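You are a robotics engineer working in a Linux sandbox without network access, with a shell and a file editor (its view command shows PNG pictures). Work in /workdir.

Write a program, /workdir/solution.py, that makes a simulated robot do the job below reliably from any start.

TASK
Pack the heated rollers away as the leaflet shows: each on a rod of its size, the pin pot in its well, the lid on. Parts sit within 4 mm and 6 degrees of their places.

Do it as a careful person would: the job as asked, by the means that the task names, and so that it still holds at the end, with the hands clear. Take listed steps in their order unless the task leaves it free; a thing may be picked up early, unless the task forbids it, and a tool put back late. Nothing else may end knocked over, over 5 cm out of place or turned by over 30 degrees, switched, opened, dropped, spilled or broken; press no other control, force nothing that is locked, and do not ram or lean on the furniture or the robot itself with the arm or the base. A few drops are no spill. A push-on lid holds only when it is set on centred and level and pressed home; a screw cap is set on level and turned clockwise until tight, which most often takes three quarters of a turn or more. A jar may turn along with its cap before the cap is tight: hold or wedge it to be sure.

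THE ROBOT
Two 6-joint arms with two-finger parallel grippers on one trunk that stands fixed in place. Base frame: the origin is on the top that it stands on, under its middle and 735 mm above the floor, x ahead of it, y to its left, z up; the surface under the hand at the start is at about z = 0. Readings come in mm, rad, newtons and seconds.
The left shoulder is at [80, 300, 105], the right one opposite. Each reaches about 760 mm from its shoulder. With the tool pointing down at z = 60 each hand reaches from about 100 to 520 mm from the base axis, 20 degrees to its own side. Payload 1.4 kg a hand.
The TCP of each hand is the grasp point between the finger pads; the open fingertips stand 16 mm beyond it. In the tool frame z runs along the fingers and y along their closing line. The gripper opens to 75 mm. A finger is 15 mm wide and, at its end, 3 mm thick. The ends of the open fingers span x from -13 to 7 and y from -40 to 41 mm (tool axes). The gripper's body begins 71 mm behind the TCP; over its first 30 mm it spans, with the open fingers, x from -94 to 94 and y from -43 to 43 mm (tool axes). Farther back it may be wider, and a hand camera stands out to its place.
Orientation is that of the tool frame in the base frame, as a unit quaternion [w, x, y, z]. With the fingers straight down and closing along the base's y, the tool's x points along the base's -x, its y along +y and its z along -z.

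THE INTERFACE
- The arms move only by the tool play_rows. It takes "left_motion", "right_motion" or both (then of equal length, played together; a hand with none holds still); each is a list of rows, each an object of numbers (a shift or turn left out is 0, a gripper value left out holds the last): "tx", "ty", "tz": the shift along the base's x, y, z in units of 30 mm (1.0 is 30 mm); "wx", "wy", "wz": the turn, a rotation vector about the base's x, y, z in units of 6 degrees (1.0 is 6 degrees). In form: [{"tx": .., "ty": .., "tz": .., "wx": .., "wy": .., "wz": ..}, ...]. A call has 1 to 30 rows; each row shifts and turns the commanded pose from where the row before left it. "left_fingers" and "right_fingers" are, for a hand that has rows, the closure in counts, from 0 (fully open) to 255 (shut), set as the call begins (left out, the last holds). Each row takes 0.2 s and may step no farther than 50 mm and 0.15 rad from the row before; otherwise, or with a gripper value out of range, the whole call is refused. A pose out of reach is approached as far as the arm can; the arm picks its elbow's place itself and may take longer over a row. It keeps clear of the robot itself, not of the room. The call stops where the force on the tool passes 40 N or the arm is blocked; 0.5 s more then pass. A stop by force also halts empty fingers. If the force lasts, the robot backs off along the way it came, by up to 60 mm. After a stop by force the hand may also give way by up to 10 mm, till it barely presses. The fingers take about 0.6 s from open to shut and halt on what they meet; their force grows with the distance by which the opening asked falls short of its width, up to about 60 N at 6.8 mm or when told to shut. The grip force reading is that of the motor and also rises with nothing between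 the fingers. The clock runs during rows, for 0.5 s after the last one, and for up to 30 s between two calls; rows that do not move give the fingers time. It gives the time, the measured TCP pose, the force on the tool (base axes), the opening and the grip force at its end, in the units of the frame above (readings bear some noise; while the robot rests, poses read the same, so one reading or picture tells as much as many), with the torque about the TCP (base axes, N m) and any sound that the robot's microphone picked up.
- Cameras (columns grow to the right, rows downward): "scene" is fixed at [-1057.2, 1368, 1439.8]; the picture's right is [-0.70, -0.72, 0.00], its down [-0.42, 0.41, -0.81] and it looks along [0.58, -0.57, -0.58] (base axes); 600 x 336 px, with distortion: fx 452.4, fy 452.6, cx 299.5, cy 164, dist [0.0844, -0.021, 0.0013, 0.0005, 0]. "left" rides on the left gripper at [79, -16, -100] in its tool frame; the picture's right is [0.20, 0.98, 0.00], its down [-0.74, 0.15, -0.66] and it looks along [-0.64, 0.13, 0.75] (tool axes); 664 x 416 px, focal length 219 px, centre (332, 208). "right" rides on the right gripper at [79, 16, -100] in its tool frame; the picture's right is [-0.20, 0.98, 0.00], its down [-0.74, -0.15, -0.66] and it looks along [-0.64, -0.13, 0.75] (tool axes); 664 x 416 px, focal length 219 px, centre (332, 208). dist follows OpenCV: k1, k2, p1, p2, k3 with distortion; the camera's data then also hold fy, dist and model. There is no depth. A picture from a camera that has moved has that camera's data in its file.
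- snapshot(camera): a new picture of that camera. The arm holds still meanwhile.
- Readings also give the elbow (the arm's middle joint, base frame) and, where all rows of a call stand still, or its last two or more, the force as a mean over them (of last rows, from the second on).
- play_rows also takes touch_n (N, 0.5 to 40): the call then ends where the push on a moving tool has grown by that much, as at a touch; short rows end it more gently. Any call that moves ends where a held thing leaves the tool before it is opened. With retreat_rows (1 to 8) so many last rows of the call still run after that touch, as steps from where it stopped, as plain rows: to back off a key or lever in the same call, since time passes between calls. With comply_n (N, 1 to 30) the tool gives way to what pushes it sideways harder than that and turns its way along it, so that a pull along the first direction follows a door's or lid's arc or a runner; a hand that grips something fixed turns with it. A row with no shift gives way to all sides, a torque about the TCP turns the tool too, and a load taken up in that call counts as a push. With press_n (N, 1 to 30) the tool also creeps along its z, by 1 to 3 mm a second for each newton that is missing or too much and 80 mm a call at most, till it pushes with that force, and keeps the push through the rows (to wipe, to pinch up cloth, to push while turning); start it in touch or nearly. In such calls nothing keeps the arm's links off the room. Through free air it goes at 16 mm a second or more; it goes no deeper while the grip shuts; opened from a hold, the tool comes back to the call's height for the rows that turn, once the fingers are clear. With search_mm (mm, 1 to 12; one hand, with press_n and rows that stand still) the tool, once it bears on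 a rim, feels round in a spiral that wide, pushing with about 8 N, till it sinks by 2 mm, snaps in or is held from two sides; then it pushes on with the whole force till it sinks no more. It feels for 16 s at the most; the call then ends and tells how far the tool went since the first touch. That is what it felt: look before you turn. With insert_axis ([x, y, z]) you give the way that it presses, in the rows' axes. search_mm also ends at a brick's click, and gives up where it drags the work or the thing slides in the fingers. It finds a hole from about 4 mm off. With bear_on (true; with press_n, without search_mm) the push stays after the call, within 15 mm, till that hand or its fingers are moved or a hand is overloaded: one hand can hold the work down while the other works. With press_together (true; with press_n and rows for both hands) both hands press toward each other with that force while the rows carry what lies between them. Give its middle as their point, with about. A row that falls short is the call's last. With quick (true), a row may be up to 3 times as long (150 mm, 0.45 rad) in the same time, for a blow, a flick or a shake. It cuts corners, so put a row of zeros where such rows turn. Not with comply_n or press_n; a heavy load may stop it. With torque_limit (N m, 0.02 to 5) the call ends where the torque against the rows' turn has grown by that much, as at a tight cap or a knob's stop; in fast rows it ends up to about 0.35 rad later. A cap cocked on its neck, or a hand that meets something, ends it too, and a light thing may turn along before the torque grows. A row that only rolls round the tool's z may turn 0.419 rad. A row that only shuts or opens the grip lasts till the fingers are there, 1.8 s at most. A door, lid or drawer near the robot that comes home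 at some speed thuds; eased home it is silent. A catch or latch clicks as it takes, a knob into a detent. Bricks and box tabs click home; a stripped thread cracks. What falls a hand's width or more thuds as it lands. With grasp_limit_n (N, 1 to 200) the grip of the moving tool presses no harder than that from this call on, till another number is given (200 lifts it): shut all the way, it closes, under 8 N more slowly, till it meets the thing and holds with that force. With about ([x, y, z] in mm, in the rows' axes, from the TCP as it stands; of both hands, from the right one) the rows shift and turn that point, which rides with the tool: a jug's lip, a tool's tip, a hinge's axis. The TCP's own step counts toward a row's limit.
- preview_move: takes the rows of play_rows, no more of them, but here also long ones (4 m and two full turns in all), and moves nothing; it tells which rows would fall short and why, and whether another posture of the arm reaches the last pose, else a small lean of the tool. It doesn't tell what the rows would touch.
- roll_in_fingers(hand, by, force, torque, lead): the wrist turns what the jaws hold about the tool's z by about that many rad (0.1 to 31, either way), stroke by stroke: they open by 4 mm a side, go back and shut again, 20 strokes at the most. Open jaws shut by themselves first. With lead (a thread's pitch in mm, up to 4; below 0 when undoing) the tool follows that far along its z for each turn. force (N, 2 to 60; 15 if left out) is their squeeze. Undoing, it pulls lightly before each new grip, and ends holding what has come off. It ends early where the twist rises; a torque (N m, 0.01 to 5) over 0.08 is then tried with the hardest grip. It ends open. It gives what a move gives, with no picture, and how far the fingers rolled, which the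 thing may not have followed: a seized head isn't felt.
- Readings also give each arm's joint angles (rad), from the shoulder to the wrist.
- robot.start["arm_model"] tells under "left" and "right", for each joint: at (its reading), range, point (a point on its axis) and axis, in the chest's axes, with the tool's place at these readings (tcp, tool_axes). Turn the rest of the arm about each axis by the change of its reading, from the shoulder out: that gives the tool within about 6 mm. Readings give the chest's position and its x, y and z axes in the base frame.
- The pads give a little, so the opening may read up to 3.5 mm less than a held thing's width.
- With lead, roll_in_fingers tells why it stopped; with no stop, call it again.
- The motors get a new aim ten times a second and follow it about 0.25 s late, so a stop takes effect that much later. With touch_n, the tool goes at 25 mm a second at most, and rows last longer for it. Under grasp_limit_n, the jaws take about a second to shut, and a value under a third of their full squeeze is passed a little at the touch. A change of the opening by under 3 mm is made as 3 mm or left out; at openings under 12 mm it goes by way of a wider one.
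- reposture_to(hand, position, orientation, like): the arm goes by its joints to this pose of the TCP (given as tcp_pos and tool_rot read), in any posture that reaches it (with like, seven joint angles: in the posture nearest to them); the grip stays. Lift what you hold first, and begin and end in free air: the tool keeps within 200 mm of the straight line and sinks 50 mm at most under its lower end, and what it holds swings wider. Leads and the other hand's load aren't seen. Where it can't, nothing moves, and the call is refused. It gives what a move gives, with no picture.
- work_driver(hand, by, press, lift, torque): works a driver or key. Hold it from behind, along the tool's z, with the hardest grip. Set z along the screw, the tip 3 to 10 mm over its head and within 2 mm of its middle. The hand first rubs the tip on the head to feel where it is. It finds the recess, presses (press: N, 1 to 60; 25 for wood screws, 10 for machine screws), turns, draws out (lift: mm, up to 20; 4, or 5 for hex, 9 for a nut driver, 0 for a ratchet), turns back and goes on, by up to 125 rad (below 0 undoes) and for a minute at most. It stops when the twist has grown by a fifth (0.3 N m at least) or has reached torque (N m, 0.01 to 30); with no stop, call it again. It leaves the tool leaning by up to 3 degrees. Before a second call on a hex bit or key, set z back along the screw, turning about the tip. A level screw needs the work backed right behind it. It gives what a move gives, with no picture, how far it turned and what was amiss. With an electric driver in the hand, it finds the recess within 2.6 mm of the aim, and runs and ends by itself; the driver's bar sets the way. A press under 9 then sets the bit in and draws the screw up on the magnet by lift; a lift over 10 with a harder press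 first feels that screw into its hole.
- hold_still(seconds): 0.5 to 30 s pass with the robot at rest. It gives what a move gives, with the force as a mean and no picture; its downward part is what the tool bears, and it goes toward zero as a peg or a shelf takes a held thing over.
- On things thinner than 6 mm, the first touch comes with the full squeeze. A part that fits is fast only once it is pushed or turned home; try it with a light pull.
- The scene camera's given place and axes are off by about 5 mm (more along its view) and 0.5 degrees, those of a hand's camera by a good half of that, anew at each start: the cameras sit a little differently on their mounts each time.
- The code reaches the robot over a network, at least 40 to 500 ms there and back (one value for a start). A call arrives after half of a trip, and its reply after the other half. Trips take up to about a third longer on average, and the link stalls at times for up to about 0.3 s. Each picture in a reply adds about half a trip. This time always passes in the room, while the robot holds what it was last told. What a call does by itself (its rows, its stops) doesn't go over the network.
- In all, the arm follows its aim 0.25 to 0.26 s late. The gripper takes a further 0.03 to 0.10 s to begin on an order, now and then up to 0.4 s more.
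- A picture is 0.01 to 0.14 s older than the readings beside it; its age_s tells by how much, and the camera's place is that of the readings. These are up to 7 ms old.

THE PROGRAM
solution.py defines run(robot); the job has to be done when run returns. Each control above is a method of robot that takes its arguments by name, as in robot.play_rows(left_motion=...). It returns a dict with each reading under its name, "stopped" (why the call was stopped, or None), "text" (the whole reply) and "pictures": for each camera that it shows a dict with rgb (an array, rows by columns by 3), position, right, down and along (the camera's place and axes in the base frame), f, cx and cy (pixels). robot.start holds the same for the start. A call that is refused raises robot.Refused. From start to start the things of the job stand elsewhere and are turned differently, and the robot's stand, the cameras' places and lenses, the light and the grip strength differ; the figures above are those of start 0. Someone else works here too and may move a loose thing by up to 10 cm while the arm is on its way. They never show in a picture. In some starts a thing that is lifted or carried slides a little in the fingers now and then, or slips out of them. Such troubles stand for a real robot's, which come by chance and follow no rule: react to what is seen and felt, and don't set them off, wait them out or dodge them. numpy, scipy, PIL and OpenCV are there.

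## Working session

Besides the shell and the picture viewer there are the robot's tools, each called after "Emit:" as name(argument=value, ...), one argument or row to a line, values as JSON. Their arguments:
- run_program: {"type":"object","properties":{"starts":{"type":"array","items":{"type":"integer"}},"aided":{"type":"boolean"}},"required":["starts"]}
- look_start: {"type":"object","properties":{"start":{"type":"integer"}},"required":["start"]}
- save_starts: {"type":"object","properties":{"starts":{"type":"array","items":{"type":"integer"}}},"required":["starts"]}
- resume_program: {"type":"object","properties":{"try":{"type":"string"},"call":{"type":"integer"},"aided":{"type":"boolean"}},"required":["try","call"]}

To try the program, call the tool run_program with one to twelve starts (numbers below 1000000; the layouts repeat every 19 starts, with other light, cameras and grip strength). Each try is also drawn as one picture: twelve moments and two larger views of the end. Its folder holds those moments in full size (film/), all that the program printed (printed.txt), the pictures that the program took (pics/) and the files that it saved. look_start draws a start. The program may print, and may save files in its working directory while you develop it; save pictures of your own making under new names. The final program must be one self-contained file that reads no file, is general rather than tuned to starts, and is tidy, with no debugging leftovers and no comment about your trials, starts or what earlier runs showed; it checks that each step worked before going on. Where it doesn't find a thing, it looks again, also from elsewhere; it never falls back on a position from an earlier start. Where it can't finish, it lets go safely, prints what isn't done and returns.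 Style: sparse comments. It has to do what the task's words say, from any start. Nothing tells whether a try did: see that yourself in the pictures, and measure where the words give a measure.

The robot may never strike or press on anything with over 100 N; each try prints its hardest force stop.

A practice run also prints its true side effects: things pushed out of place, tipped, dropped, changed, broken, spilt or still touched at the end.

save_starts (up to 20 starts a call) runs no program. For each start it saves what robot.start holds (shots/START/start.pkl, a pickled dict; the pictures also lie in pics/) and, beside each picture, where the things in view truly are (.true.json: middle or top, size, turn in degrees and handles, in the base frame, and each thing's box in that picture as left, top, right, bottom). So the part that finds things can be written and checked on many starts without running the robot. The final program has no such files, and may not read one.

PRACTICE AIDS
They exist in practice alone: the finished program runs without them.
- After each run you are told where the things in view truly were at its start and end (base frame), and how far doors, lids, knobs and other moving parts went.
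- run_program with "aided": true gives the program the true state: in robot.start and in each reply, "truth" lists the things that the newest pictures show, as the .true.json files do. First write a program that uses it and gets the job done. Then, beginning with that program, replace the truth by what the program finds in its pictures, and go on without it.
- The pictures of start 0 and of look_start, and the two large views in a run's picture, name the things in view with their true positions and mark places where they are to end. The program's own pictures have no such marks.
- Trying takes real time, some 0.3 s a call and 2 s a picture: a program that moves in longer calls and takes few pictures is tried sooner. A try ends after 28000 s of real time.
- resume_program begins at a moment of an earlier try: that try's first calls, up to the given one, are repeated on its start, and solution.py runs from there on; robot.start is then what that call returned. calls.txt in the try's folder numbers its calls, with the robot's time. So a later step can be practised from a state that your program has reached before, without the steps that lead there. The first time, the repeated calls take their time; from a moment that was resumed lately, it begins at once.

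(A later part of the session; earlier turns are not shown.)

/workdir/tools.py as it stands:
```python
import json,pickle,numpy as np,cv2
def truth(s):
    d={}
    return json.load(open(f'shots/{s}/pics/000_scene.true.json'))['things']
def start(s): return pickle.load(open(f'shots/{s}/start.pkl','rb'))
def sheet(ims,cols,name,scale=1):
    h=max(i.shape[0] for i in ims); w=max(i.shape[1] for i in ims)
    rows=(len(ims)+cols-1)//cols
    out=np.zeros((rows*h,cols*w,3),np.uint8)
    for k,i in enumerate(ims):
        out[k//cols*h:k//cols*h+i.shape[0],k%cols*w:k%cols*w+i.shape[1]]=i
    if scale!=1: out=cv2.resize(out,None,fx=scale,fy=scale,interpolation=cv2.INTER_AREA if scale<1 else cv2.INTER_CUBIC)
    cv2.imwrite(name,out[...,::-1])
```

View /workdir/v/a.png

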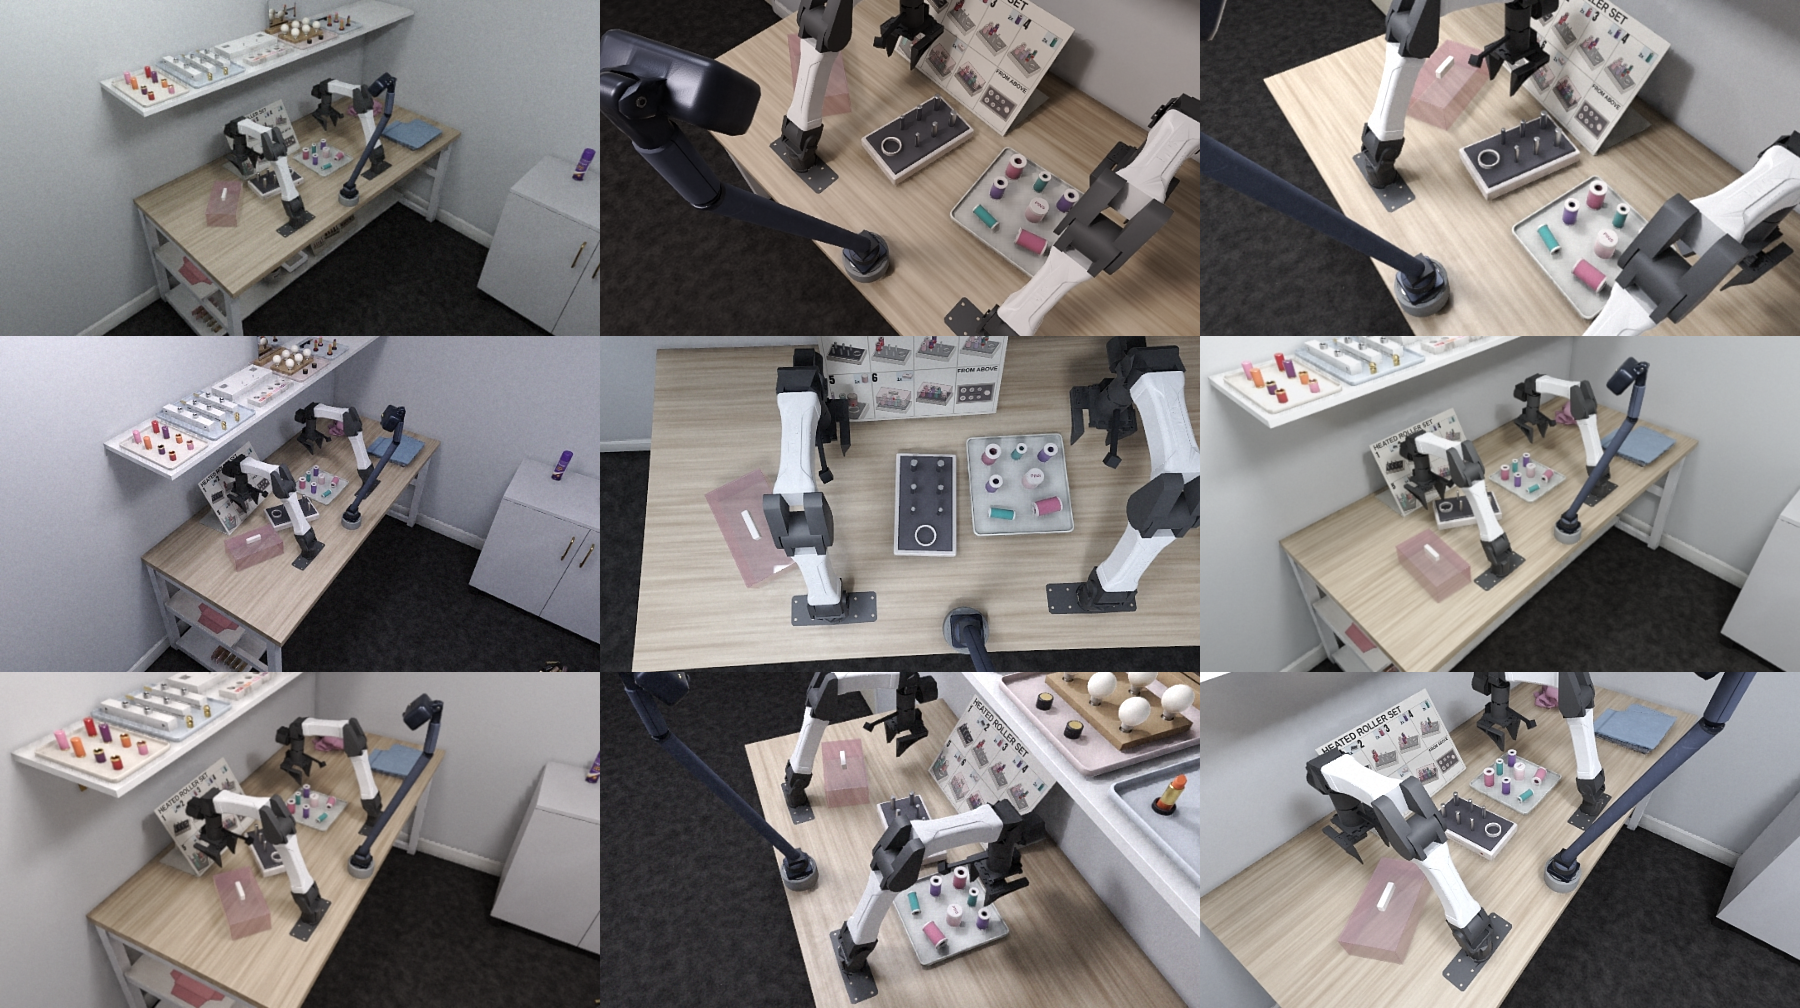

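View /workdir/v/b.png

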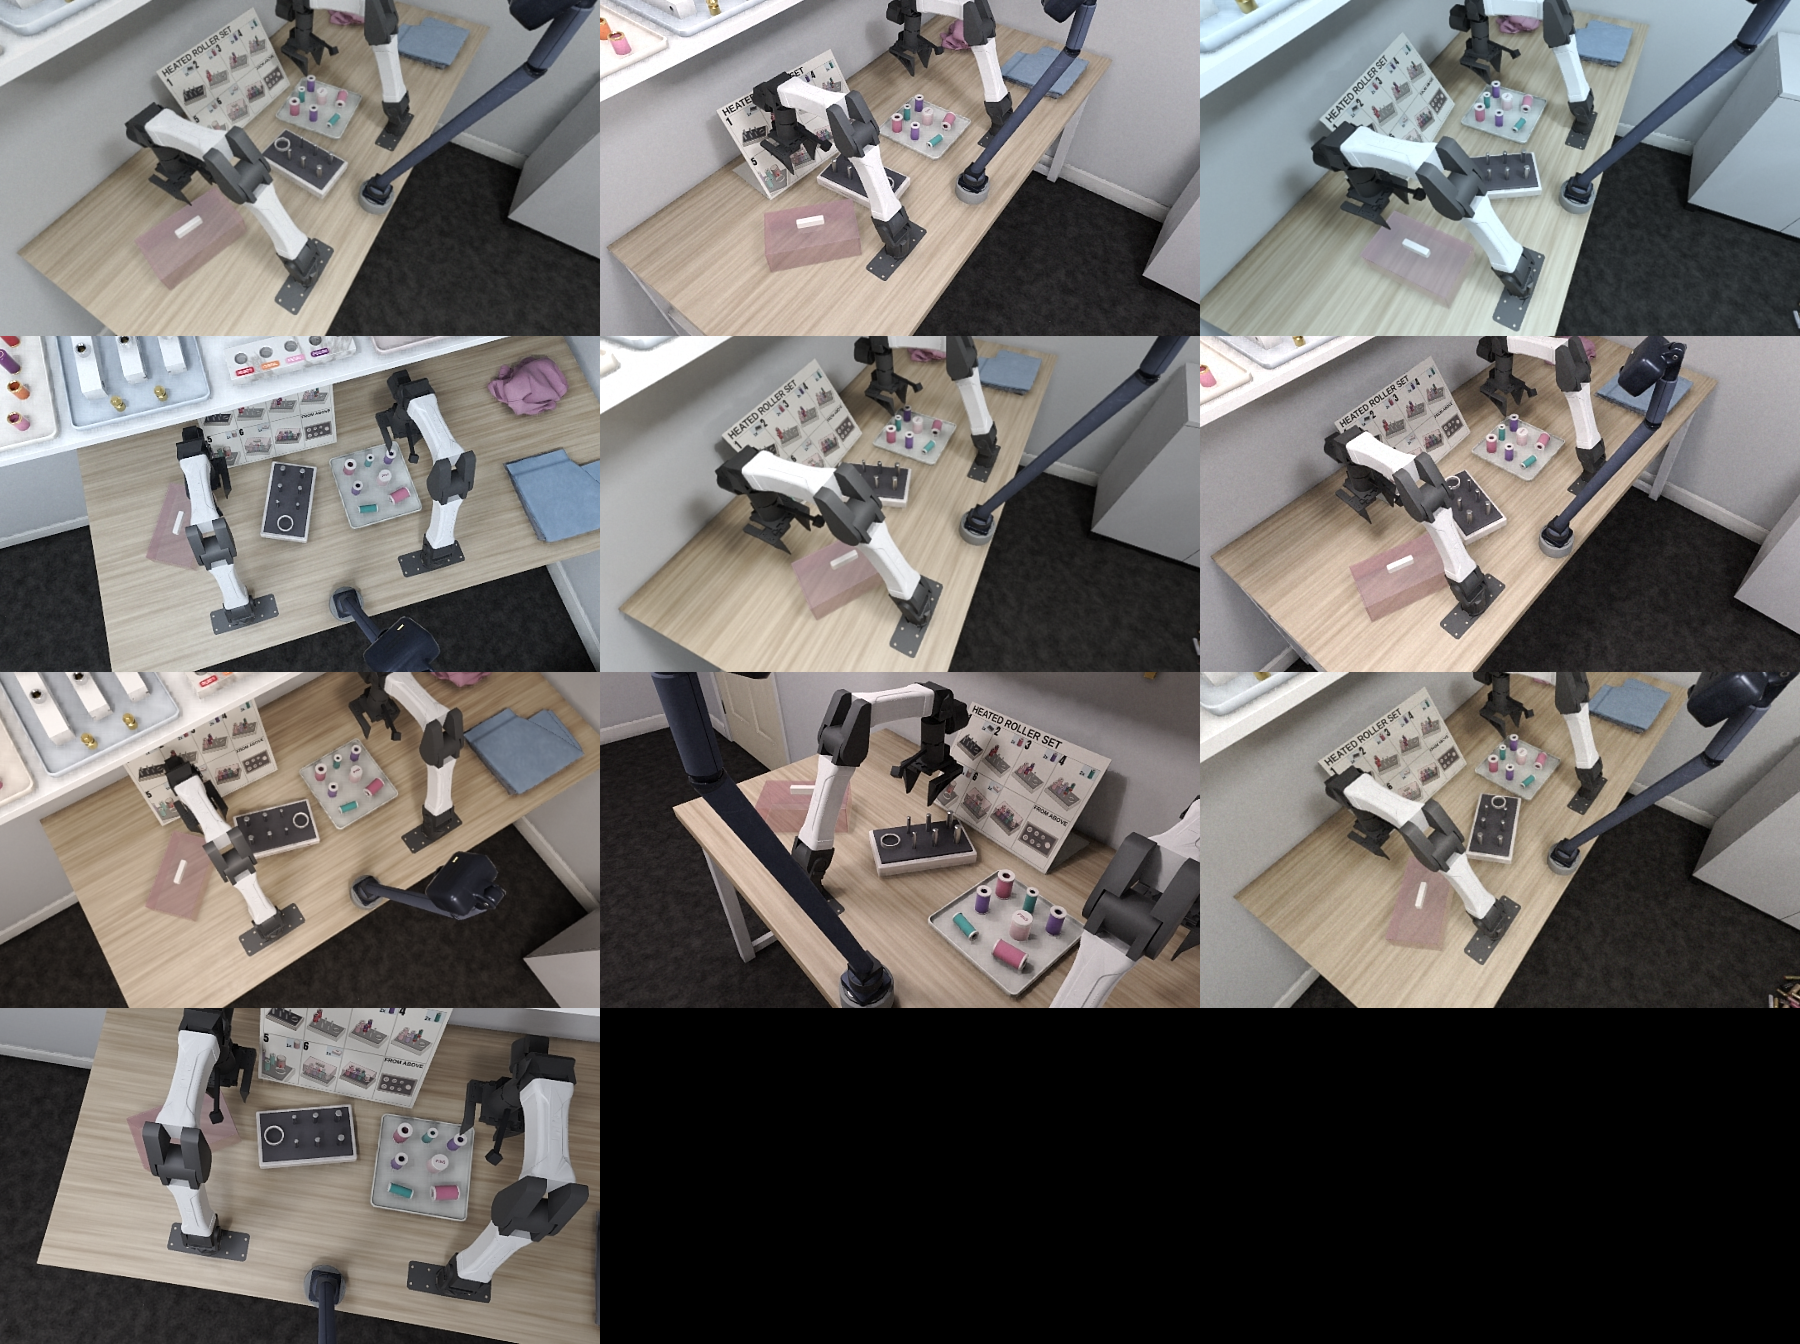

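```bash
cd /workdir; cat > solution.py <<'E'
import numpy as np, pickle
from scipy.spatial.transform import Rotation as Rot
def q2R(q): return Rot.from_quat([q[1],q[2],q[3],q[0]]).as_matrix()
DOWN=np.diag([-1.,1,-1])
def ori(yaw=0,pitch=0):
    return Rot.from_euler('z',yaw,degrees=True).as_matrix()@Rot.from_euler('y',-pitch,degrees=True).as_matrix()@DOWN
class A:
    def __init__(s,robot,h):
        s.r=robot;s.h=h;s.last=robot.start
        s.p=np.array(s.last[h+'_tcp_pos']);s.R=q2R(s.last[h+'_tool_rot'])
    def go(s,p,R,**kw):
        p=np.array(p,float)
        d=p-s.p;w=Rot.from_matrix(R@s.R.T).as_rotvec()
        n=int(max(1,np.ceil(np.linalg.norm(d)/25),np.ceil(np.linalg.norm(w)/0.1)))
        d=d/n/30;w=np.degrees(w)/n/6
        row=dict(zip(['tx','ty','tz','wx','wy','wz'],map(float,[*d,*w])))
        s.last=s.r.play_rows(**{s.h+'_motion':[row]*n},**kw)
        s.p=p;s.R=R
        m=np.array(s.last[s.h+'_tcp_pos']);Rm=q2R(s.last[s.h+'_tool_rot'])
        print(s.h,p,'err',(m-p).round(1),np.degrees(Rot.from_matrix(Rm@R.T).as_rotvec()).round(1),s.last['stopped'],list(s.last['pictures']),s.last[s.h+'_force'],s.last[s.h+'_joint angles'],s.last['clock'])
        return s.last
def run(robot):
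    print([m for m in dir(robot) if not m.startswith('_')])
    print(robot.start.get('truth'))
    L=A(robot,'left');R=A(robot,'right')
    r=L.go([330,330,260],ori())
    print(r['text'])
    R.go([330,-200,220],ori())
    r=robot.snapshot(camera='right');print(r['text'],r.keys(), r.get('truth'))
    R.go([250,-160,160],ori(0,-20))
    robot.snapshot(camera='right')
    R.go([300,-160,200],ori(0,-30))
    robot.snapshot(camera='right')
    R.go([400,20,200],ori(30,15))
    robot.snapshot(camera='right')
    R.go([430,60,170],ori(10,20))
    robot.snapshot(camera='right')
    R.go([330,70,170],ori(30,-25))
    robot.snapshot(camera='right')
    R.go([330,70,140],ori(30,0))
    robot.snapshot(camera='right')
    R.go([330,70,140],ori(30,0),right_fingers=255)
    robot.snapshot(camera='right')
    robot.snapshot(camera='scene')
E
```

```text
(no output)
```

Emit:
run_program(
  starts=[4],
  aided=true,
)

```text
start 4: the program ran to its end; ended at 22 s after 18 calls; force stops 0; side effects: roller base is still touched; picture: runs/003_start4/film.png
truly, at the start (base frame, mm): roller heater middle [296.0, 73.0, 48.0], turned 176.0 degrees; large hair roller middle [408.0, -94.0, 35.0], turned -90.0 degrees; large hair roller middle [276.0, -218.0, 22.0], turned -168.0 degrees; medium hair roller middle [406.0, -230.0, 35.0], turned -90.0 degrees; medium hair roller middle [334.0, -94.0, 35.0], turned -90.0 degrees; small hair roller middle [412.0, -162.0, 35.0], turned -90.0 degrees; small hair roller middle [264.0, -110.0, 17.0], turned -10.0 degrees; hair pin pot middle [344.0, -190.0, 31.0], turned -90.0 degrees; roller heater lid middle [251.0, 468.0, 53.0], turned -154.0 degrees; roller tray middle [338.0, -160.0, 8.0], turned -90.0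 degrees; roller leaflet middle [622.0, 88.0, 133.0], turned -89.0 degrees
truly, at the end (base frame, mm): roller heater middle [295.0, 67.0, 54.0], turned 176.0 degrees; large hair roller middle [408.0, -94.0, 35.0], turned -90.0 degrees; large hair roller middle [276.0, -218.0, 22.0], turned -168.0 degrees; medium hair roller middle [406.0, -230.0, 35.0], turned -90.0 degrees; medium hair roller middle [334.0, -94.0, 35.0], turned -90.0 degrees; small hair roller middle [412.0, -162.0, 35.0], turned -90.0 degrees; small hair roller middle [264.0, -110.0, 17.0], turned -10.0 degrees; roller heater lid middle [251.0, 468.0, 53.0], turned -154.0 degrees; roller tray middle [338.0, -160.0, 8.0], turned -90.0 degrees; roller leaflet middle [622.0, 88.0, 133.0], turned -89.0 degrees
: 176.0, 'tilt': 0, 'foot_top_z': [0.0, 96.0]}, {'name': 'large hair roller', 'centre': [408.0, -94.0, 35.0], 'size': [38.0, 38.0, 62.0], 'yaw': -90.0, 'tilt': 0, 'foot_top_z': [4.0, 66.0]}, {'name': 'large hair roller', 'centre': [276.0, -218.0, 22.0], 'size': [38.0, 38.0, 62.0], 'yaw': -168.0, 'tilt': 90, 'foot_top_z': [-1.0, 46.0]}, {'name': 'medium hair roller', 'centre': [406.0, -230.0, 35.0], 'size': [32.0, 32.0, 62.0], 'yaw': -90.0, 'tilt': 0, 'foot_top_z': [4.0, 66.0]}, {'name': 'medium hair roller', 'centre': [334.0, -94.0, 35.0], 'size': [32.0, 32.0, 62.0], 'yaw': -90.0, 'tilt': 0, 'foot_top_z': [4.0, 66.0]}, {'name': 'small hair roller', 'centre': [412.0, -162.0, 35.0], 'size': [26.0, 26.0, 62.0], 'yaw': -90.0, 'tilt': 0, 'foot_top_z': [4.0, 66.0]}, {'name': 'small hair roller', 'centre': [264.0, -110.0, 17.0], 'size': [26.0, 26.0, 62.0], 'yaw': -10.0, 'tilt': 90, 'foot_top_z': [1.0, 33.0]}, {'name': 'hair pin pot', 'centre': [344.0, -190.0, 31.0], 'size': [41.0, 41.0, 54.0], 'yaw':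 -90.0, 'tilt': 0, 'foot_top_z': [4.0, 58.0]}, {'name': 'roller heater lid', 'centre': [251.0, 468.0, 53.0], 'size': [238.0, 136.0, 106.0], 'yaw': -154.0, 'tilt': 0, 'foot_top_z': [0.0, 106.0]}, {'name': 'roller tray', 'centre': [338.0, -160.0, 8.0], 'size': [240.0, 250.0, 16.0], 'yaw': -90.0, 'tilt': 0, 'foot_top_z': [0.0, 16.0]}, {'name': 'roller leaflet', 'centre': [622.0, 88.0, 133.0], 'size': [420.0, 193.0, 265.0], 'yaw': -89.0, 'tilt': 0, 'foot_top_z': [0.0, 265.0]}]
right [ 250. -160.  160.] err [ 39.7 -59.2 -52.7] [-0.3 -0.5  0.5] None [] [-0.6, -0.2, 1.1] [0.248, 0.351, 0.0, 1.592, 1.531, 1.497, 0.227] 5.3
right [ 300. -160.  200.] err [-10.  -58.2 -93.3] [ -0.2 -10.3   0.1] None [] [-2.9, -0.4, -0.6] [0.246, 0.356, 0.0, 1.592, 1.531, 1.492, 0.232] 7.1
right [400.  20. 200.] err [-13.  -58.8 -93.2] [ 5.4 -7.  -0.7] None [] [-1.8, -2.6, -0.4] [0.675, 0.347, 0.0, 1.499, 0.885, 1.618, 0.159] 10.7
right [430.  60. 170.] err [-11.5 -56.9 -92.8] [ 2.1 -9.   1.3] None [] [-2.9, -2.5, -0.7] [0.747, 0.51, 0.0, 1.4, 0.784, 1.822, 0.492] 13.0
right [330.  70. 170.] err [ 24.8 -60.1 -93.5] [ 10.1 -22.8  -6.3] None [] [-4.5, -4.3, -1.4] [0.782, 0.88, 0.0, 0.761, 1.515, 1.592, 0.375] 16.1
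right [330.  70. 140.] err [ 25.1 -56.9 -78.6] [ 14.  -20.7  -9.1] None [] [2.0, -7.6, 24.6] [0.822, 0.394, 0.0, 1.618, 0.709, 1.698, 0.431] 18.7
right [330.  70. 140.] err [ 20.4 -45.1 -76.6] [ 16.6 -20.7  -5.2] None [] [-3.8, 0.6, 24.7] [0.84, 0.387, 0.0, 1.63, 0.67, 1.665, 0.386] 20.9
```

```bash
cd /workdir/runs/003_start4; ls . pics film; cut -c1-700 printed.txt; cat calls.txt | cut -c1-300
```

```text
.:
calls.txt
film
film.png
pics
printed.txt
solution.py

film:
00_0s.png
01_5s.png
02_5s.png
03_11s.png
04_11s.png
05_16s.png
06_16s.png
07_21s.png
08_21s.png
09_22s.png
10_22s.png
11_22s.png

pics:
000_left.json
000_left.png
000_right.json
000_right.png
000_scene.json
000_scene.png
003_right.json
003_right.png
006_right.json
006_right.png
008_right.json
008_right.png
011_right.json
011_right.png
013_right.json
013_right.png
016_right.json
016_right.png
018_right.json
018_right.png
020_right.json
020_right.png
022_scene.json
022_scene.png
['Refused', 'start']
[{'name': 'roller heater', 'centre': [296.0, 73.0, 48.0], 'size': [250.0, 148.0, 96.0], 'yaw': 176.0, 'tilt': 0, 'foot_top_z': [0.0, 96.0]}, {'name': 'large hair roller', 'centre': [408.0, -94.0, 35.0], 'size': [38.0, 38.0, 62.0], 'yaw': -90.0, 'tilt': 0, 'foot_top_z': [4.0, 66.0]}, {'name': 'large hair roller', 'centre': [276.0, -218.0, 22.0], 'size': [38.0, 38.0, 62.0], 'yaw': -168.0, 'tilt': 90, 'foot_top_z': [-1.0, 46.0]}, {'name': 'medium hair roller', 'centre': [406.0, -230.0, 35.0], 'size': [32.0, 32.0, 62.0], 'yaw': -90.0, 'tilt': 0, 'foot_top_z': [4.0, 66.0]}, {'name': 'medium hair roller', 'centre': [334.0, -94.0, 35.0], 'size': [32.0, 32.0, 62.0], 'yaw': -90.0, 'tilt': 0, 'foot_to
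left [330. 330. 260.] err [  54.   -25.4 -100.8] [-0.6 -0.5  0.9] None [] [1.2, 0.6, -0.8] [-0.019, 0.382, 0.0, 1.23, 1.52, 1.56, -0.003] 1.1
clock: 1.1
left_tcp_pos: [384.0, 304.6, 159.2]
left_tool_rot: [0.004, -0.008, 1.0, -0.005]
left_force: [1.2, 0.6, -0.8]
left_torque: [0.0, -0.04, 0.04]
left_width: 75.1
left_grasp_force: 0.0
left_joint angles: [-0.019, 0.382, 0.0, 1.23, 1.52, 1.56, -0.003]
left_elbow: [178.1, 302.1, 350.0]
left hand out of reach, approached as far as the arm can: row 2 (row 2: joint 4 at its end (1 is at the shoulder); short by 8.0 mm and 0.0 rad)
right_tcp_pos: [399.5, -297.1, 130.7]
right_tool_rot: [0.004, 0.004, 1.0, 0.003]
right_force: [-0.3, -0.4, 0.6]
right_torque: [0.0, -0.04, -0.01]
right_width: 75.1
right_grasp_force: 0.0
right_joint angles: [0.003, 0.435, 0.0, 1.271, 1.431, 1.564, 0.012]
right_elbow: [191.1, -300.2, 345.0]
left joints allow a turn about the tool's z of: [2.094, -2.094]
chest position: [-0.0, 0.1, 105.1]
chest axes: [[1.0, 0.0, 0.0], [0.0, 1.0, 0.0], [0.0, 0.0, 1.0]]
right [ 330. -200.  220.] err [ 41.1 -57.2 -55.5] [ 0.6 -0.3  0.2] None [] [0.9, 0.8, -0.6] [0.115, 0.344, 0.0, 1.264, 1.527, 1.562, 0.113] 2.7
taken dict_keys(['stopped', 'text', 'taken', 'truth', 'pictures']) [{'name': 'roller heater', 'centre': [296.0, 73.0, 48.0], 'size': [250.0, 148.0, 96.0], 'yaw': 176.0, 'tilt': 0, 'foot_top_z': [0.0, 96.0]}, {'name': 'large hair roller', 'centre': [408.0, -94.0, 35.0], 'size': [38.0, 38.0, 62.0], 'yaw': -90.0, 'tilt': 0, 'foot_top_z': [4.0, 66.0]}, {'name': 'large hair roller', 'centre': [276.0, -218.0, 22.0], 'size': [38.0, 38.0, 62.0], 'yaw': -168.0, 'tilt': 90, 'foot_top_z': [-1.0, 46.0]}, {'name': 'medium hair roller', 'centre': [406.0, -230.0, 35.0], 'size': [32.0, 32.0, 62.0], 'yaw': -90.0, 'tilt': 0, 'foot_top_z':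 [4.0, 66.0]}, {'name': 'medium hair roller', 'centre': [334.0, -94.0, 3
right [ 250. -160.  160.] err [ 39.7 -59.2 -52.7] [-0.3 -0.5  0.5] None [] [-0.6, -0.2, 1.1] [0.248, 0.351, 0.0, 1.592, 1.531, 1.497, 0.227] 5.3
right [ 300. -160.  200.] err [-10.  -58.2 -93.3] [ -0.2 -10.3   0.1] None [] [-2.9, -0.4, -0.6] [0.246, 0.356, 0.0, 1.592, 1.531, 1.492, 0.232] 7.1
right [400.  20. 200.] err [-13.  -58.8 -93.2] [ 5.4 -7.  -0.7] None [] [-1.8, -2.6, -0.4] [0.675, 0.347, 0.0, 1.499, 0.885, 1.618, 0.159] 10.7
right [430.  60. 170.] err [-11.5 -56.9 -92.8] [ 2.1 -9.   1.3] None [] [-2.9, -2.5, -0.7] [0.747, 0.51, 0.0, 1.4, 0.784, 1.822, 0.492] 13.0
right [330.  70. 170.] err [ 24.8 -60.1 -93.5] [ 10.1 -22.8  -6.3] None [] [-4.5, -4.3, -1.4] [0.782, 0.88, 0.0, 0.761, 1.515, 1.592, 0.375] 16.1
right [330.  70. 140.] err [ 25.1 -56.9 -78.6] [ 14.  -20.7  -9.1] None [] [2.0, -7.6, 24.6] [0.822, 0.394, 0.0, 1.618, 0.709, 1.698, 0.431] 18.7
right [330.  70. 140.] err [ 20.4 -45.1 -76.6] [ 16.6 -20.7  -5.2] None [] [-3.8, 0.6, 24.7] [0.84, 0.387, 0.0, 1.63, 0.67, 1.665, 0.386] 20.9
1 1.1 s play_rows
2 2.7 s play_rows
3 3.2 s snapshot
4 5.3 s play_rows
5 5.8 s snapshot
6 7.1 s play_rows
7 7.6 s snapshot
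8 10.7 s play_rows
9 11.1 s snapshot
10 13.0 s play_rows
11 13.4 s snapshot
12 16.1 s play_rows
13 16.6 s snapshot
14 18.7 s play_rows
15 19.2 s snapshot
16 20.9 s play_rows
17 21.3 s snapshot
18 22.0 s snapshot
```

```bash
cd /workdir; python3 -c "
from tools import *
ims=[cv2.imread(f'runs/003_start4/pics/{k}_right.png')[::-1,::-1,::-1] for k in ['003','006','011','013','016','018']]
sheet(ims,2,'v/a.png',1.3)
"
```

```text
(no output)
```

View /workdir/v/a.png

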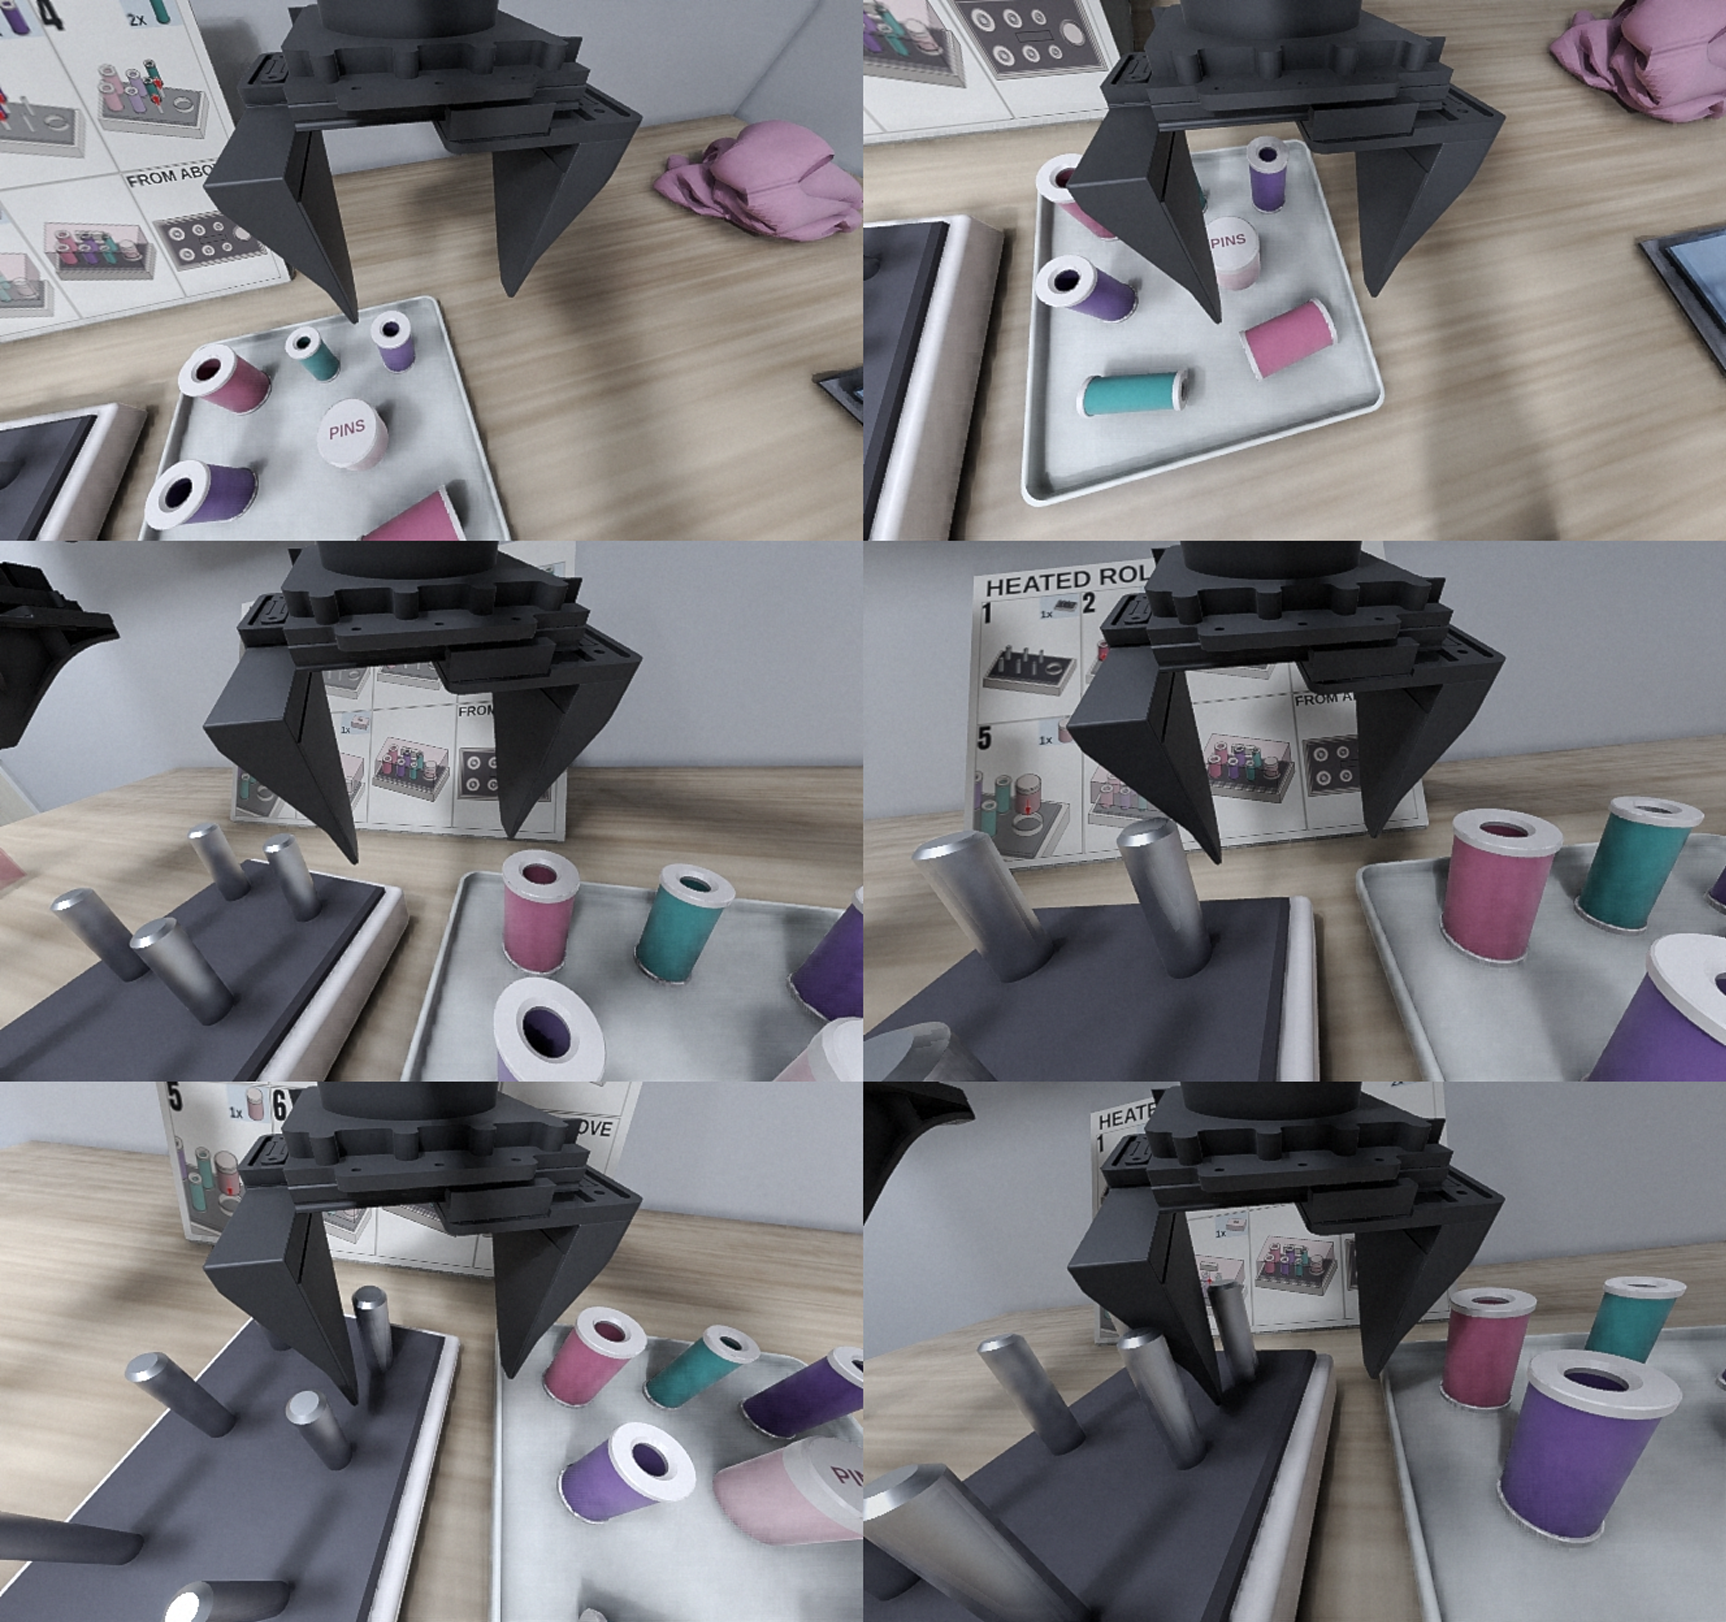

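View /workdir/runs/003_start4/film.png

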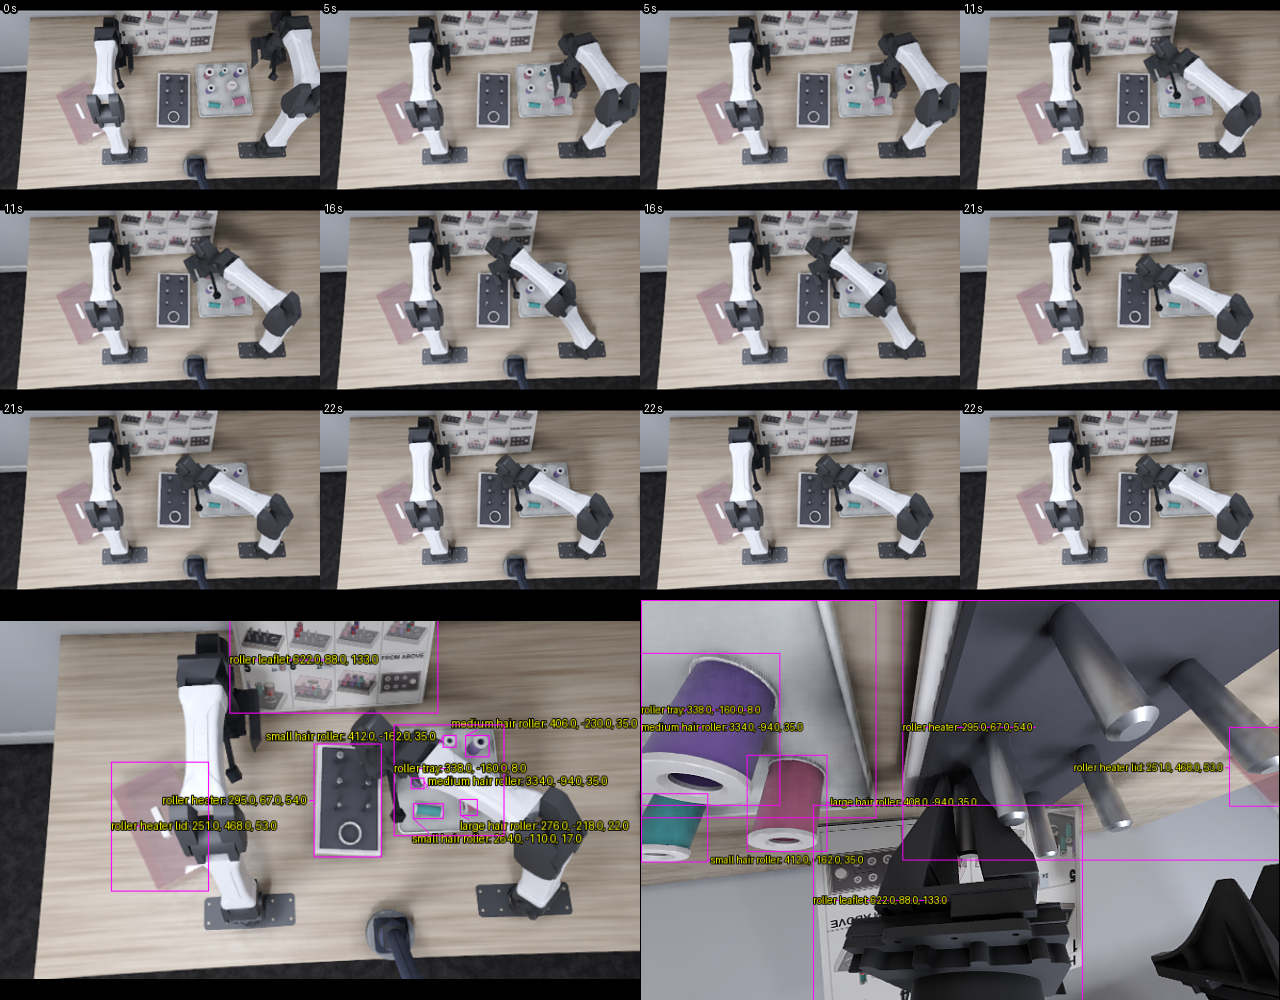

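```bash
cd /workdir; cat > kin.py <<'E'
import math
import numpy as np
import cv2
from scipy.spatial.transform import Rotation

UP = np.array([0.0, 0.0, 1.0])


def unit(v):
    return v / (np.linalg.norm(v) + 1e-12)


def cross(a, b):
    return np.array([a[1] * b[2] - a[2] * b[1], a[2] * b[0] - a[0] * b[2], a[0] * b[1] - a[1] * b[0]])


def rot(v):
    return cv2.Rodrigues(np.asarray(v, float))[0]


def rotvec(R):
    return Rotation.from_matrix(R).as_rotvec()


def wrap(a):
    return (a + math.pi) % (2 * math.pi) - math.pi


def pose(R=None, p=None):
    T = np.eye(4)
    if R is not None:
        T[:3, :3] = R
    if p is not None:
        T[:3, 3] = p
    return T


def inv(T):
    return pose(T[:3, :3].T, -T[:3, :3].T @ T[:3, 3])


def apply(T, P):
    return np.asarray(P, float) @ T[:3, :3].T + T[:3, 3]


def shifted(T, d):
    return pose(T[:3, :3], T[:3, 3] + np.asarray(d, float))


def blend(A, B, s):
    turn = rotvec(B[:3, :3] @ A[:3, :3].T)
    return pose(rot(turn * s) @ A[:3, :3], A[:3, 3] + s * (B[:3, 3] - A[:3, 3]))


def gap(A, B):
    return np.linalg.norm(A[:3, 3] - B[:3, 3]), np.linalg.norm(rotvec(A[:3, :3] @ B[:3, :3].T))


def tool_pose(p, heading, lean):
    """Fingers down, leaning by `lean` toward `heading`; the camera is on the far side from it."""
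    return pose(rot([0, 0, heading]) @ rot([0, -lean, 0]) @ np.diag([-1.0, 1.0, -1.0]), p)


class Chain:
    """Kinematics of one arm: base yaw, three pitch joints, wrist yaw and roll."""
    LIVE = [0, 1, 3, 4, 5, 6]

    def __init__(self, model, chest):
        self.at = np.array(model['at'])[self.LIVE]
        self.range = np.array(model['range'])[self.LIVE]
        self.point = apply(chest, np.array(model['point'])[self.LIVE])
        self.axis = np.array([unit(chest[:3, :3] @ a) for a in np.array(model['axis'])[self.LIVE]])
        u, _, vt = np.linalg.svd(np.array(model['tool_axes']).T)
        self.home = chest @ pose(u @ vt, model['tcp'])
        P, A = self.point, self.axis
        self.base = P[0]
        self.heading = math.atan2(-A[1][0], A[1][1])
        out = np.array([math.cos(self.heading), math.sin(self.heading), 0.0])
        wrist = P[5] + A[5] * ((P[4] - P[5]) @ A[5])
        self.wrist = apply(inv(self.home), wrist)
        flat = [complex((p - self.base) @ out, p[2]) for p in (P[1], P[2], P[3], wrist)]
        self.shoulder = flat[0]
        self.links = np.diff(flat)
        self.yaw_axis = complex(A[4] @ out, A[4][2])

    def frames(self, q):
        T, out = np.eye(4), []
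        for p, a, d in zip(self.point, self.axis, q - self.at):
            R = rot(a * d)
            T = T @ pose(R, p - R @ p)
            out.append(T)
        return out

    def forward(self, q):
        return self.frames(q)[-1] @ self.home

    def solve(self, T):
        """Joint angles (elbow up) for a tool pose, or None."""
        w = apply(T, self.wrist)
        heading = math.atan2(w[1] - self.base[1], w[0] - self.base[0])
        R = rot([0, 0, self.heading - heading]) @ T[:3, :3] @ self.home[:3, :3].T
        pitch_axis, yaw_axis, roll_axis = self.axis[3:]
        z = R @ roll_axis
        a = unit(cross(pitch_axis, z)) * np.sign(cross(pitch_axis, roll_axis) @ yaw_axis)
        pitch = math.atan2(cross(yaw_axis, a) @ pitch_axis, yaw_axis @ a)
        R = rot(-pitch * pitch_axis) @ R
        z = R @ roll_axis
        yaw = math.atan2(cross(roll_axis, z) @ yaw_axis, roll_axis @ z)
        y = rot(-yaw * yaw_axis) @ R @ yaw_axis
        roll = math.atan2(cross(yaw_axis, y) @ roll_axis, yaw_axis @ y)
        d = complex(math.hypot(*(w - self.base)[:2]), w[2]) - self.shoulder - self.links[2] * np.exp(-1j * pitch)
        l1, l2 = abs(self.links[0]), abs(self.links[1])
        c = (l1 * l1 + abs(d) ** 2 - l2 * l2) / (2 * l1 * abs(d))
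        if abs(c) >= 1:
            return None
        upper = l1 * d / abs(d) * np.exp(1j * math.acos(c))
        s1 = -np.angle(upper / self.links[0])
        s2 = -np.angle((d - upper) / self.links[1])
        turn = wrap(heading - self.heading) * self.axis[0][2]
        return self.at + np.array([turn, s1, s2 - s1, pitch - s2, yaw, roll])

    def slack(self, q):
        """Least distance (rad) of a posture from the joints' ends and from a stretched elbow."""
        if q is None:
            return -1.0
        bend = q[2] - self.at[2] - np.angle(self.links[1] / self.links[0])
        return min((q - self.range[:, 0]).min(), (self.range[:, 1] - q).min(), (bend - 0.2) * 0.6)


def quat_pose(q, p):
    return pose(Rotation.from_quat([q[1], q[2], q[3], q[0]]).as_matrix(), p)
E
python3 -c "
from tools import *
from kin import *
st=start(4)
chest=pose(np.array(st['chest axes']).T,st['chest position'])
rng=np.random.default_rng(0)
for h in ['left','right']:
    c=Chain(st['arm_model'][h],chest)
    print(c.wrist,c.links,np.abs(c.links),c.shoulder)
    for i in range(4):
        q=c.at+rng.uniform(-.6,.6,6); T=c.forward(q); q2=c.solve(T); print((q2-q).round(3), gap(T,c.forward(q2)))
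for q in ([0.675, 0.347, 1.499, 0.885, 1.618, 0.159],[0.782, 0.88, 0.761, 1.515, 1.592, 0.375]): print(c.forward(np.array(q))[:3,3])
print(400-13,20-58.8,200-93.2,330+24.8,70-60.1,170-93.5)
for lean in [-45,-30,-20,0,10,20,30,45,60,75,90]:
    s='%4d: '%lean
    for z in [20,50,100,160,220]:
        ok=[r for r in range(50,800,5) if c.slack(c.solve(tool_pose([60+r,-300,z],0,np.radians(lean))))>0.04]
        s+=' z%d %s'%(z,(ok[0],ok[-1]) if ok else None)
    print(s)
"
```

```text
[-4.39773375e+01 -4.57690375e-02 -1.66354439e+02] [111.00112612+239.6j        250.80241064 +26.4j
   0.46343117 -73.96650766j] [264.06326893 252.1880433   73.96795944] (20.000247498519236+105.1j)
[ 0.  0.  0. -0.  0. -0.] (np.float64(0.02352258914598504), np.float64(4.611972074511602e-05))
[ 0. -0.  0. -0. -0.  0.] (np.float64(0.02351136021227279), np.float64(4.611972342155117e-05))
[ 0.  0.  0. -0.  0.  0.] (np.float64(0.023409036292145986), np.float64(4.61197208925661e-05))
[ 0. -0.  0. -0.  0.  0.] (np.float64(0.02388878380580033), np.float64(4.611972078681333e-05))
[-4.40370339e+01 -5.19400045e-02 -1.66275869e+02] [111.2007189 +239.5j        250.80161384 +26.8j
   0.47363685 -73.95328223j] [264.05652782 252.22943822  73.95479893] (20.000227498981726+105.1j)
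[ 0. -0. -0. -0. -0.  0.] (np.float64(0.02099283188087367), np.float64(2.379833065181976e-05))
[ 0. -0.  0. -0.  0.  0.] (np.float64(0.021323750151224456), np.float64(2.379832864202882e-05))
[ 0. -0.  0. -0. -0.  0.] (np.float64(0.021218117450720882), np.float64(2.379833055794835e-05))
[ 0. -0.  0. -0. -0.  0.] (np.float64(0.022177142129518247), np.float64(2.379832958720115e-05))
[386.82441966 -39.35171723 106.7729729 ]
[354.53597647  10.48512913  76.02203143]
387 -38.8 106.8 354.8 9.899999999999999 76.5
 -45:  z20 (50, 195) z50 (50, 150) z100 None z160 None z220 None
 -30:  z20 (50, 280) z50 (50, 240) z100 None z160 None z220 None
 -20:  z20 (50, 345) z50 (50, 310) z100 (65, 220) z160 None z220 None
   0:  z20 (50, 460) z50 (50, 445) z100 (50, 400) z160 (155, 295) z220 None
  10:  z20 (50, 500) z50 (50, 490) z100 (50, 465) z160 (105, 405) z220 None
  20:  z20 (50, 545) z50 (50, 535) z100 (50, 510) z160 (80, 475) z220 (155, 405)
  30:  z20 (60, 590) z50 (50, 580) z100 (50, 560) z160 (65, 525) z220 (110, 475)
  45:  z20 (130, 655) z50 (115, 645) z100 (90, 630) z160 (90, 600) z220 (90, 560)
  60:  z20 (270, 710) z50 (185, 705) z100 (160, 690) z160 (125, 670) z220 (125, 635)
  75:  z20 (335, 750) z50 (325, 745) z100 (220, 740) z160 (190, 725) z220 (150, 700)
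  90:  z20 (515, 770) z50 (475, 770) z100 (350, 770) z160 (240, 760) z220 (210, 745)
```

```bash
cd /workdir; cat > mot0.py <<'E'

import pickle
D=math.radians
class Arm:
    def __init__(s,robot,h):
        s.r=robot;s.h=h;st=robot.start
        s.chain=Chain(st['arm_model'][h],pose(np.array(st['chest axes']).T,st['chest position']))
        s.take(st); s.cmd=s.T.copy()
    def take(s,r):
        s.last=r; s.T=quat_pose(r[s.h+'_tool_rot'],r[s.h+'_tcp_pos']); s.q=np.array(r[s.h+'_joint angles'])[Chain.LIVE]
    def play(s,path,tag='',**kw):
        for k in range(0,len(path),30):
            rows=[]
            for T in path[k:k+30]:
                d=(T[:3,3]-s.cmd[:3,3])/30; w=rotvec(T[:3,:3]@s.cmd[:3,:3].T)/D(6)
                rows.append(dict(zip(['tx','ty','tz','wx','wy','wz'],map(float,[*d,*w])))); s.cmd=T
            s.take(s.r.play_rows(**{s.h+'_motion':rows},**kw))
        extra=[l for l in s.last['text'].split('\n') if not any(l.startswith(k) for k in ('clock','left_','right_','chest','left joints','right joints'))]
        print(tag,s.h,s.cmd[:3,3].round(1),'err',(s.T[:3,3]-s.cmd[:3,3]).round(1),np.degrees(rotvec(s.T[:3,:3]@s.cmd[:3,:3].T)).round(1),s.last['stopped'],s.last[s.h+'_force'],s.last[s.h+'_width'],s.last[s.h+'_grasp_force'],s.last['clock'],extra)
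    def line(s,T,step=25,**kw):
        d,a=gap(T,s.cmd); n=int(max(1,np.ceil(d/step),np.ceil(a/0.1)))
        s.play([blend(s.cmd,T,(i+1)/n) for i in range(n)],**kw)
    def go(s,T,**kw):
        q0=s.chain.solve(s.cmd);q1=s.chain.solve(T)
        if s.chain.slack(q1)<0.02: print('UNREACHABLE',T[:3,3],q1); return False
        fine=[s.chain.forward(q0+(q1-q0)*t) for t in np.linspace(0,1,11)]
        g=np.array([gap(a,b) for a,b in zip(fine,fine[1:])]).max(0)*10
        n=int(max(1,np.ceil(g[0]/30),np.ceil(g[1]/0.11)))
        s.play([s.chain.forward(q0+(q1-q0)*(i+1)/n) for i in range(n-1)]+[T,T],**kw); return True
    def at(s,p,dh,lean,**kw):
        hd=math.atan2(p[1]-s.chain.base[1],p[0]-s.chain.base[0])
        return s.go(tool_pose(p,hd+D(dh),D(lean)),**kw)
    def grip(s,n,**kw): s.play([s.cmd]*5,**{s.h+'_fingers':n},**kw)
    def snap(s,tag=''):
        r=s.r.snapshot(camera=s.h); p=r['pictures'][s.h]
        LOG.append(dict(tag=tag,hand=s.h,pic=p,T=s.T,q=s.q,width=s.last[s.h+'_width'],truth=r.get('truth'),cmd=s.cmd))
        return p
LOG=[]
def thing(robot,name,k=0): return [t for t in robot.start['truth'] if t['name']==name][k]
def run(robot):
    try: main(robot)
    finally: pickle.dump(LOG,open('log.pkl','wb'))
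E
cat > exp.py <<'E'
def main(robot):
    L=Arm(robot,'left');R=Arm(robot,'right')
    h=np.array(thing(robot,'roller heater')['centre'])
    for i in range(6): R.line(shifted(R.cmd,[-1,0,0]),tag='tiny')
    for i in range(4): R.line(shifted(R.cmd,[0,1,0]),tag='tiny')
    for i in range(3): R.line(shifted(R.cmd,[0,0,1]),tag='tiny')
    for i in range(3): R.line(shifted(R.cmd,[0,0,-1]),tag='tiny')
    L.at([330,380,200],0,25)
    R.at([380,-200,190],0,25)
    for dx,dy,z,dh,lean in [(0,0,200,0,25),(60,20,170,0,25),(-60,0,150,0,15),(0,50,150,20,30),(-40,-40,140,-30,10),(80,60,140,-20,40),(-90,60,130,30,20),(30,0,120,0,10)]:
        if R.at([h[0]+dx,h[1]+dy,z],dh,lean): R.snap('heater')
    R.at([330,-200,200],0,25)
    for dx,dy,z,dh,lean in [(0,-50,220,0,20),(0,0,160,0,5),(60,-20,170,0,15),(-60,0,150,0,0),(0,-60,150,20,10),(40,-80,140,-30,10),(-90,-60,130,30,0),(30,0,120,0,0)]:
        if L.at([h[0]+dx,h[1]+dy,z],dh,lean): L.snap('heater')
    L.at([330,200,200],0,25)
    if L.go(tool_pose([440,130,120],D(0),D(50))): L.snap('leaflet')
    if L.go(tool_pose([440,130,280],D(0),D(50))): L.snap('leaflet')
    L.at([300,250,220],0,30)
    for n in [0,100,160,255,0]:
        L.grip(n); L.snap('fingers')
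    R.grip(255);R.snap('fingers');R.grip(130);R.snap('fingers');R.grip(0);R.snap('fingers')
    R.go(tool_pose([330,-130,220],D(0),D(25)))
    if L.go(tool_pose([280,80,200],D(-90),D(50))): L.snap('gripper')
    if L.go(tool_pose([230,80,150],D(-80),D(60))): L.snap('gripper')
    R.snap('gripper')
    L.at([330,300,200],0,25)
    l=np.array(thing(robot,'roller heater lid')['centre'])
    for dx,dy,z,dh,lean in [(0,0,220,0,20),(40,30,160,0,10),(30,-30,160,-40,10),(50,50,220,40,25)]:
        if L.at([l[0]+dx,l[1]+dy,z],dh,lean): L.snap('lid')
    for x,y,z,dh,lean in [(330,-160,170,0,5),(360,-130,120,0,0),(290,-150,100,0,-15),(300,-200,100,-40,-10),(400,-100,100,0,20),(340,-190,100,0,15)]:
        if R.at([x,y,z],dh,lean): R.snap('tray')
E
cat kin.py mot0.py exp.py > solution.py
```

```text
(no output)
```

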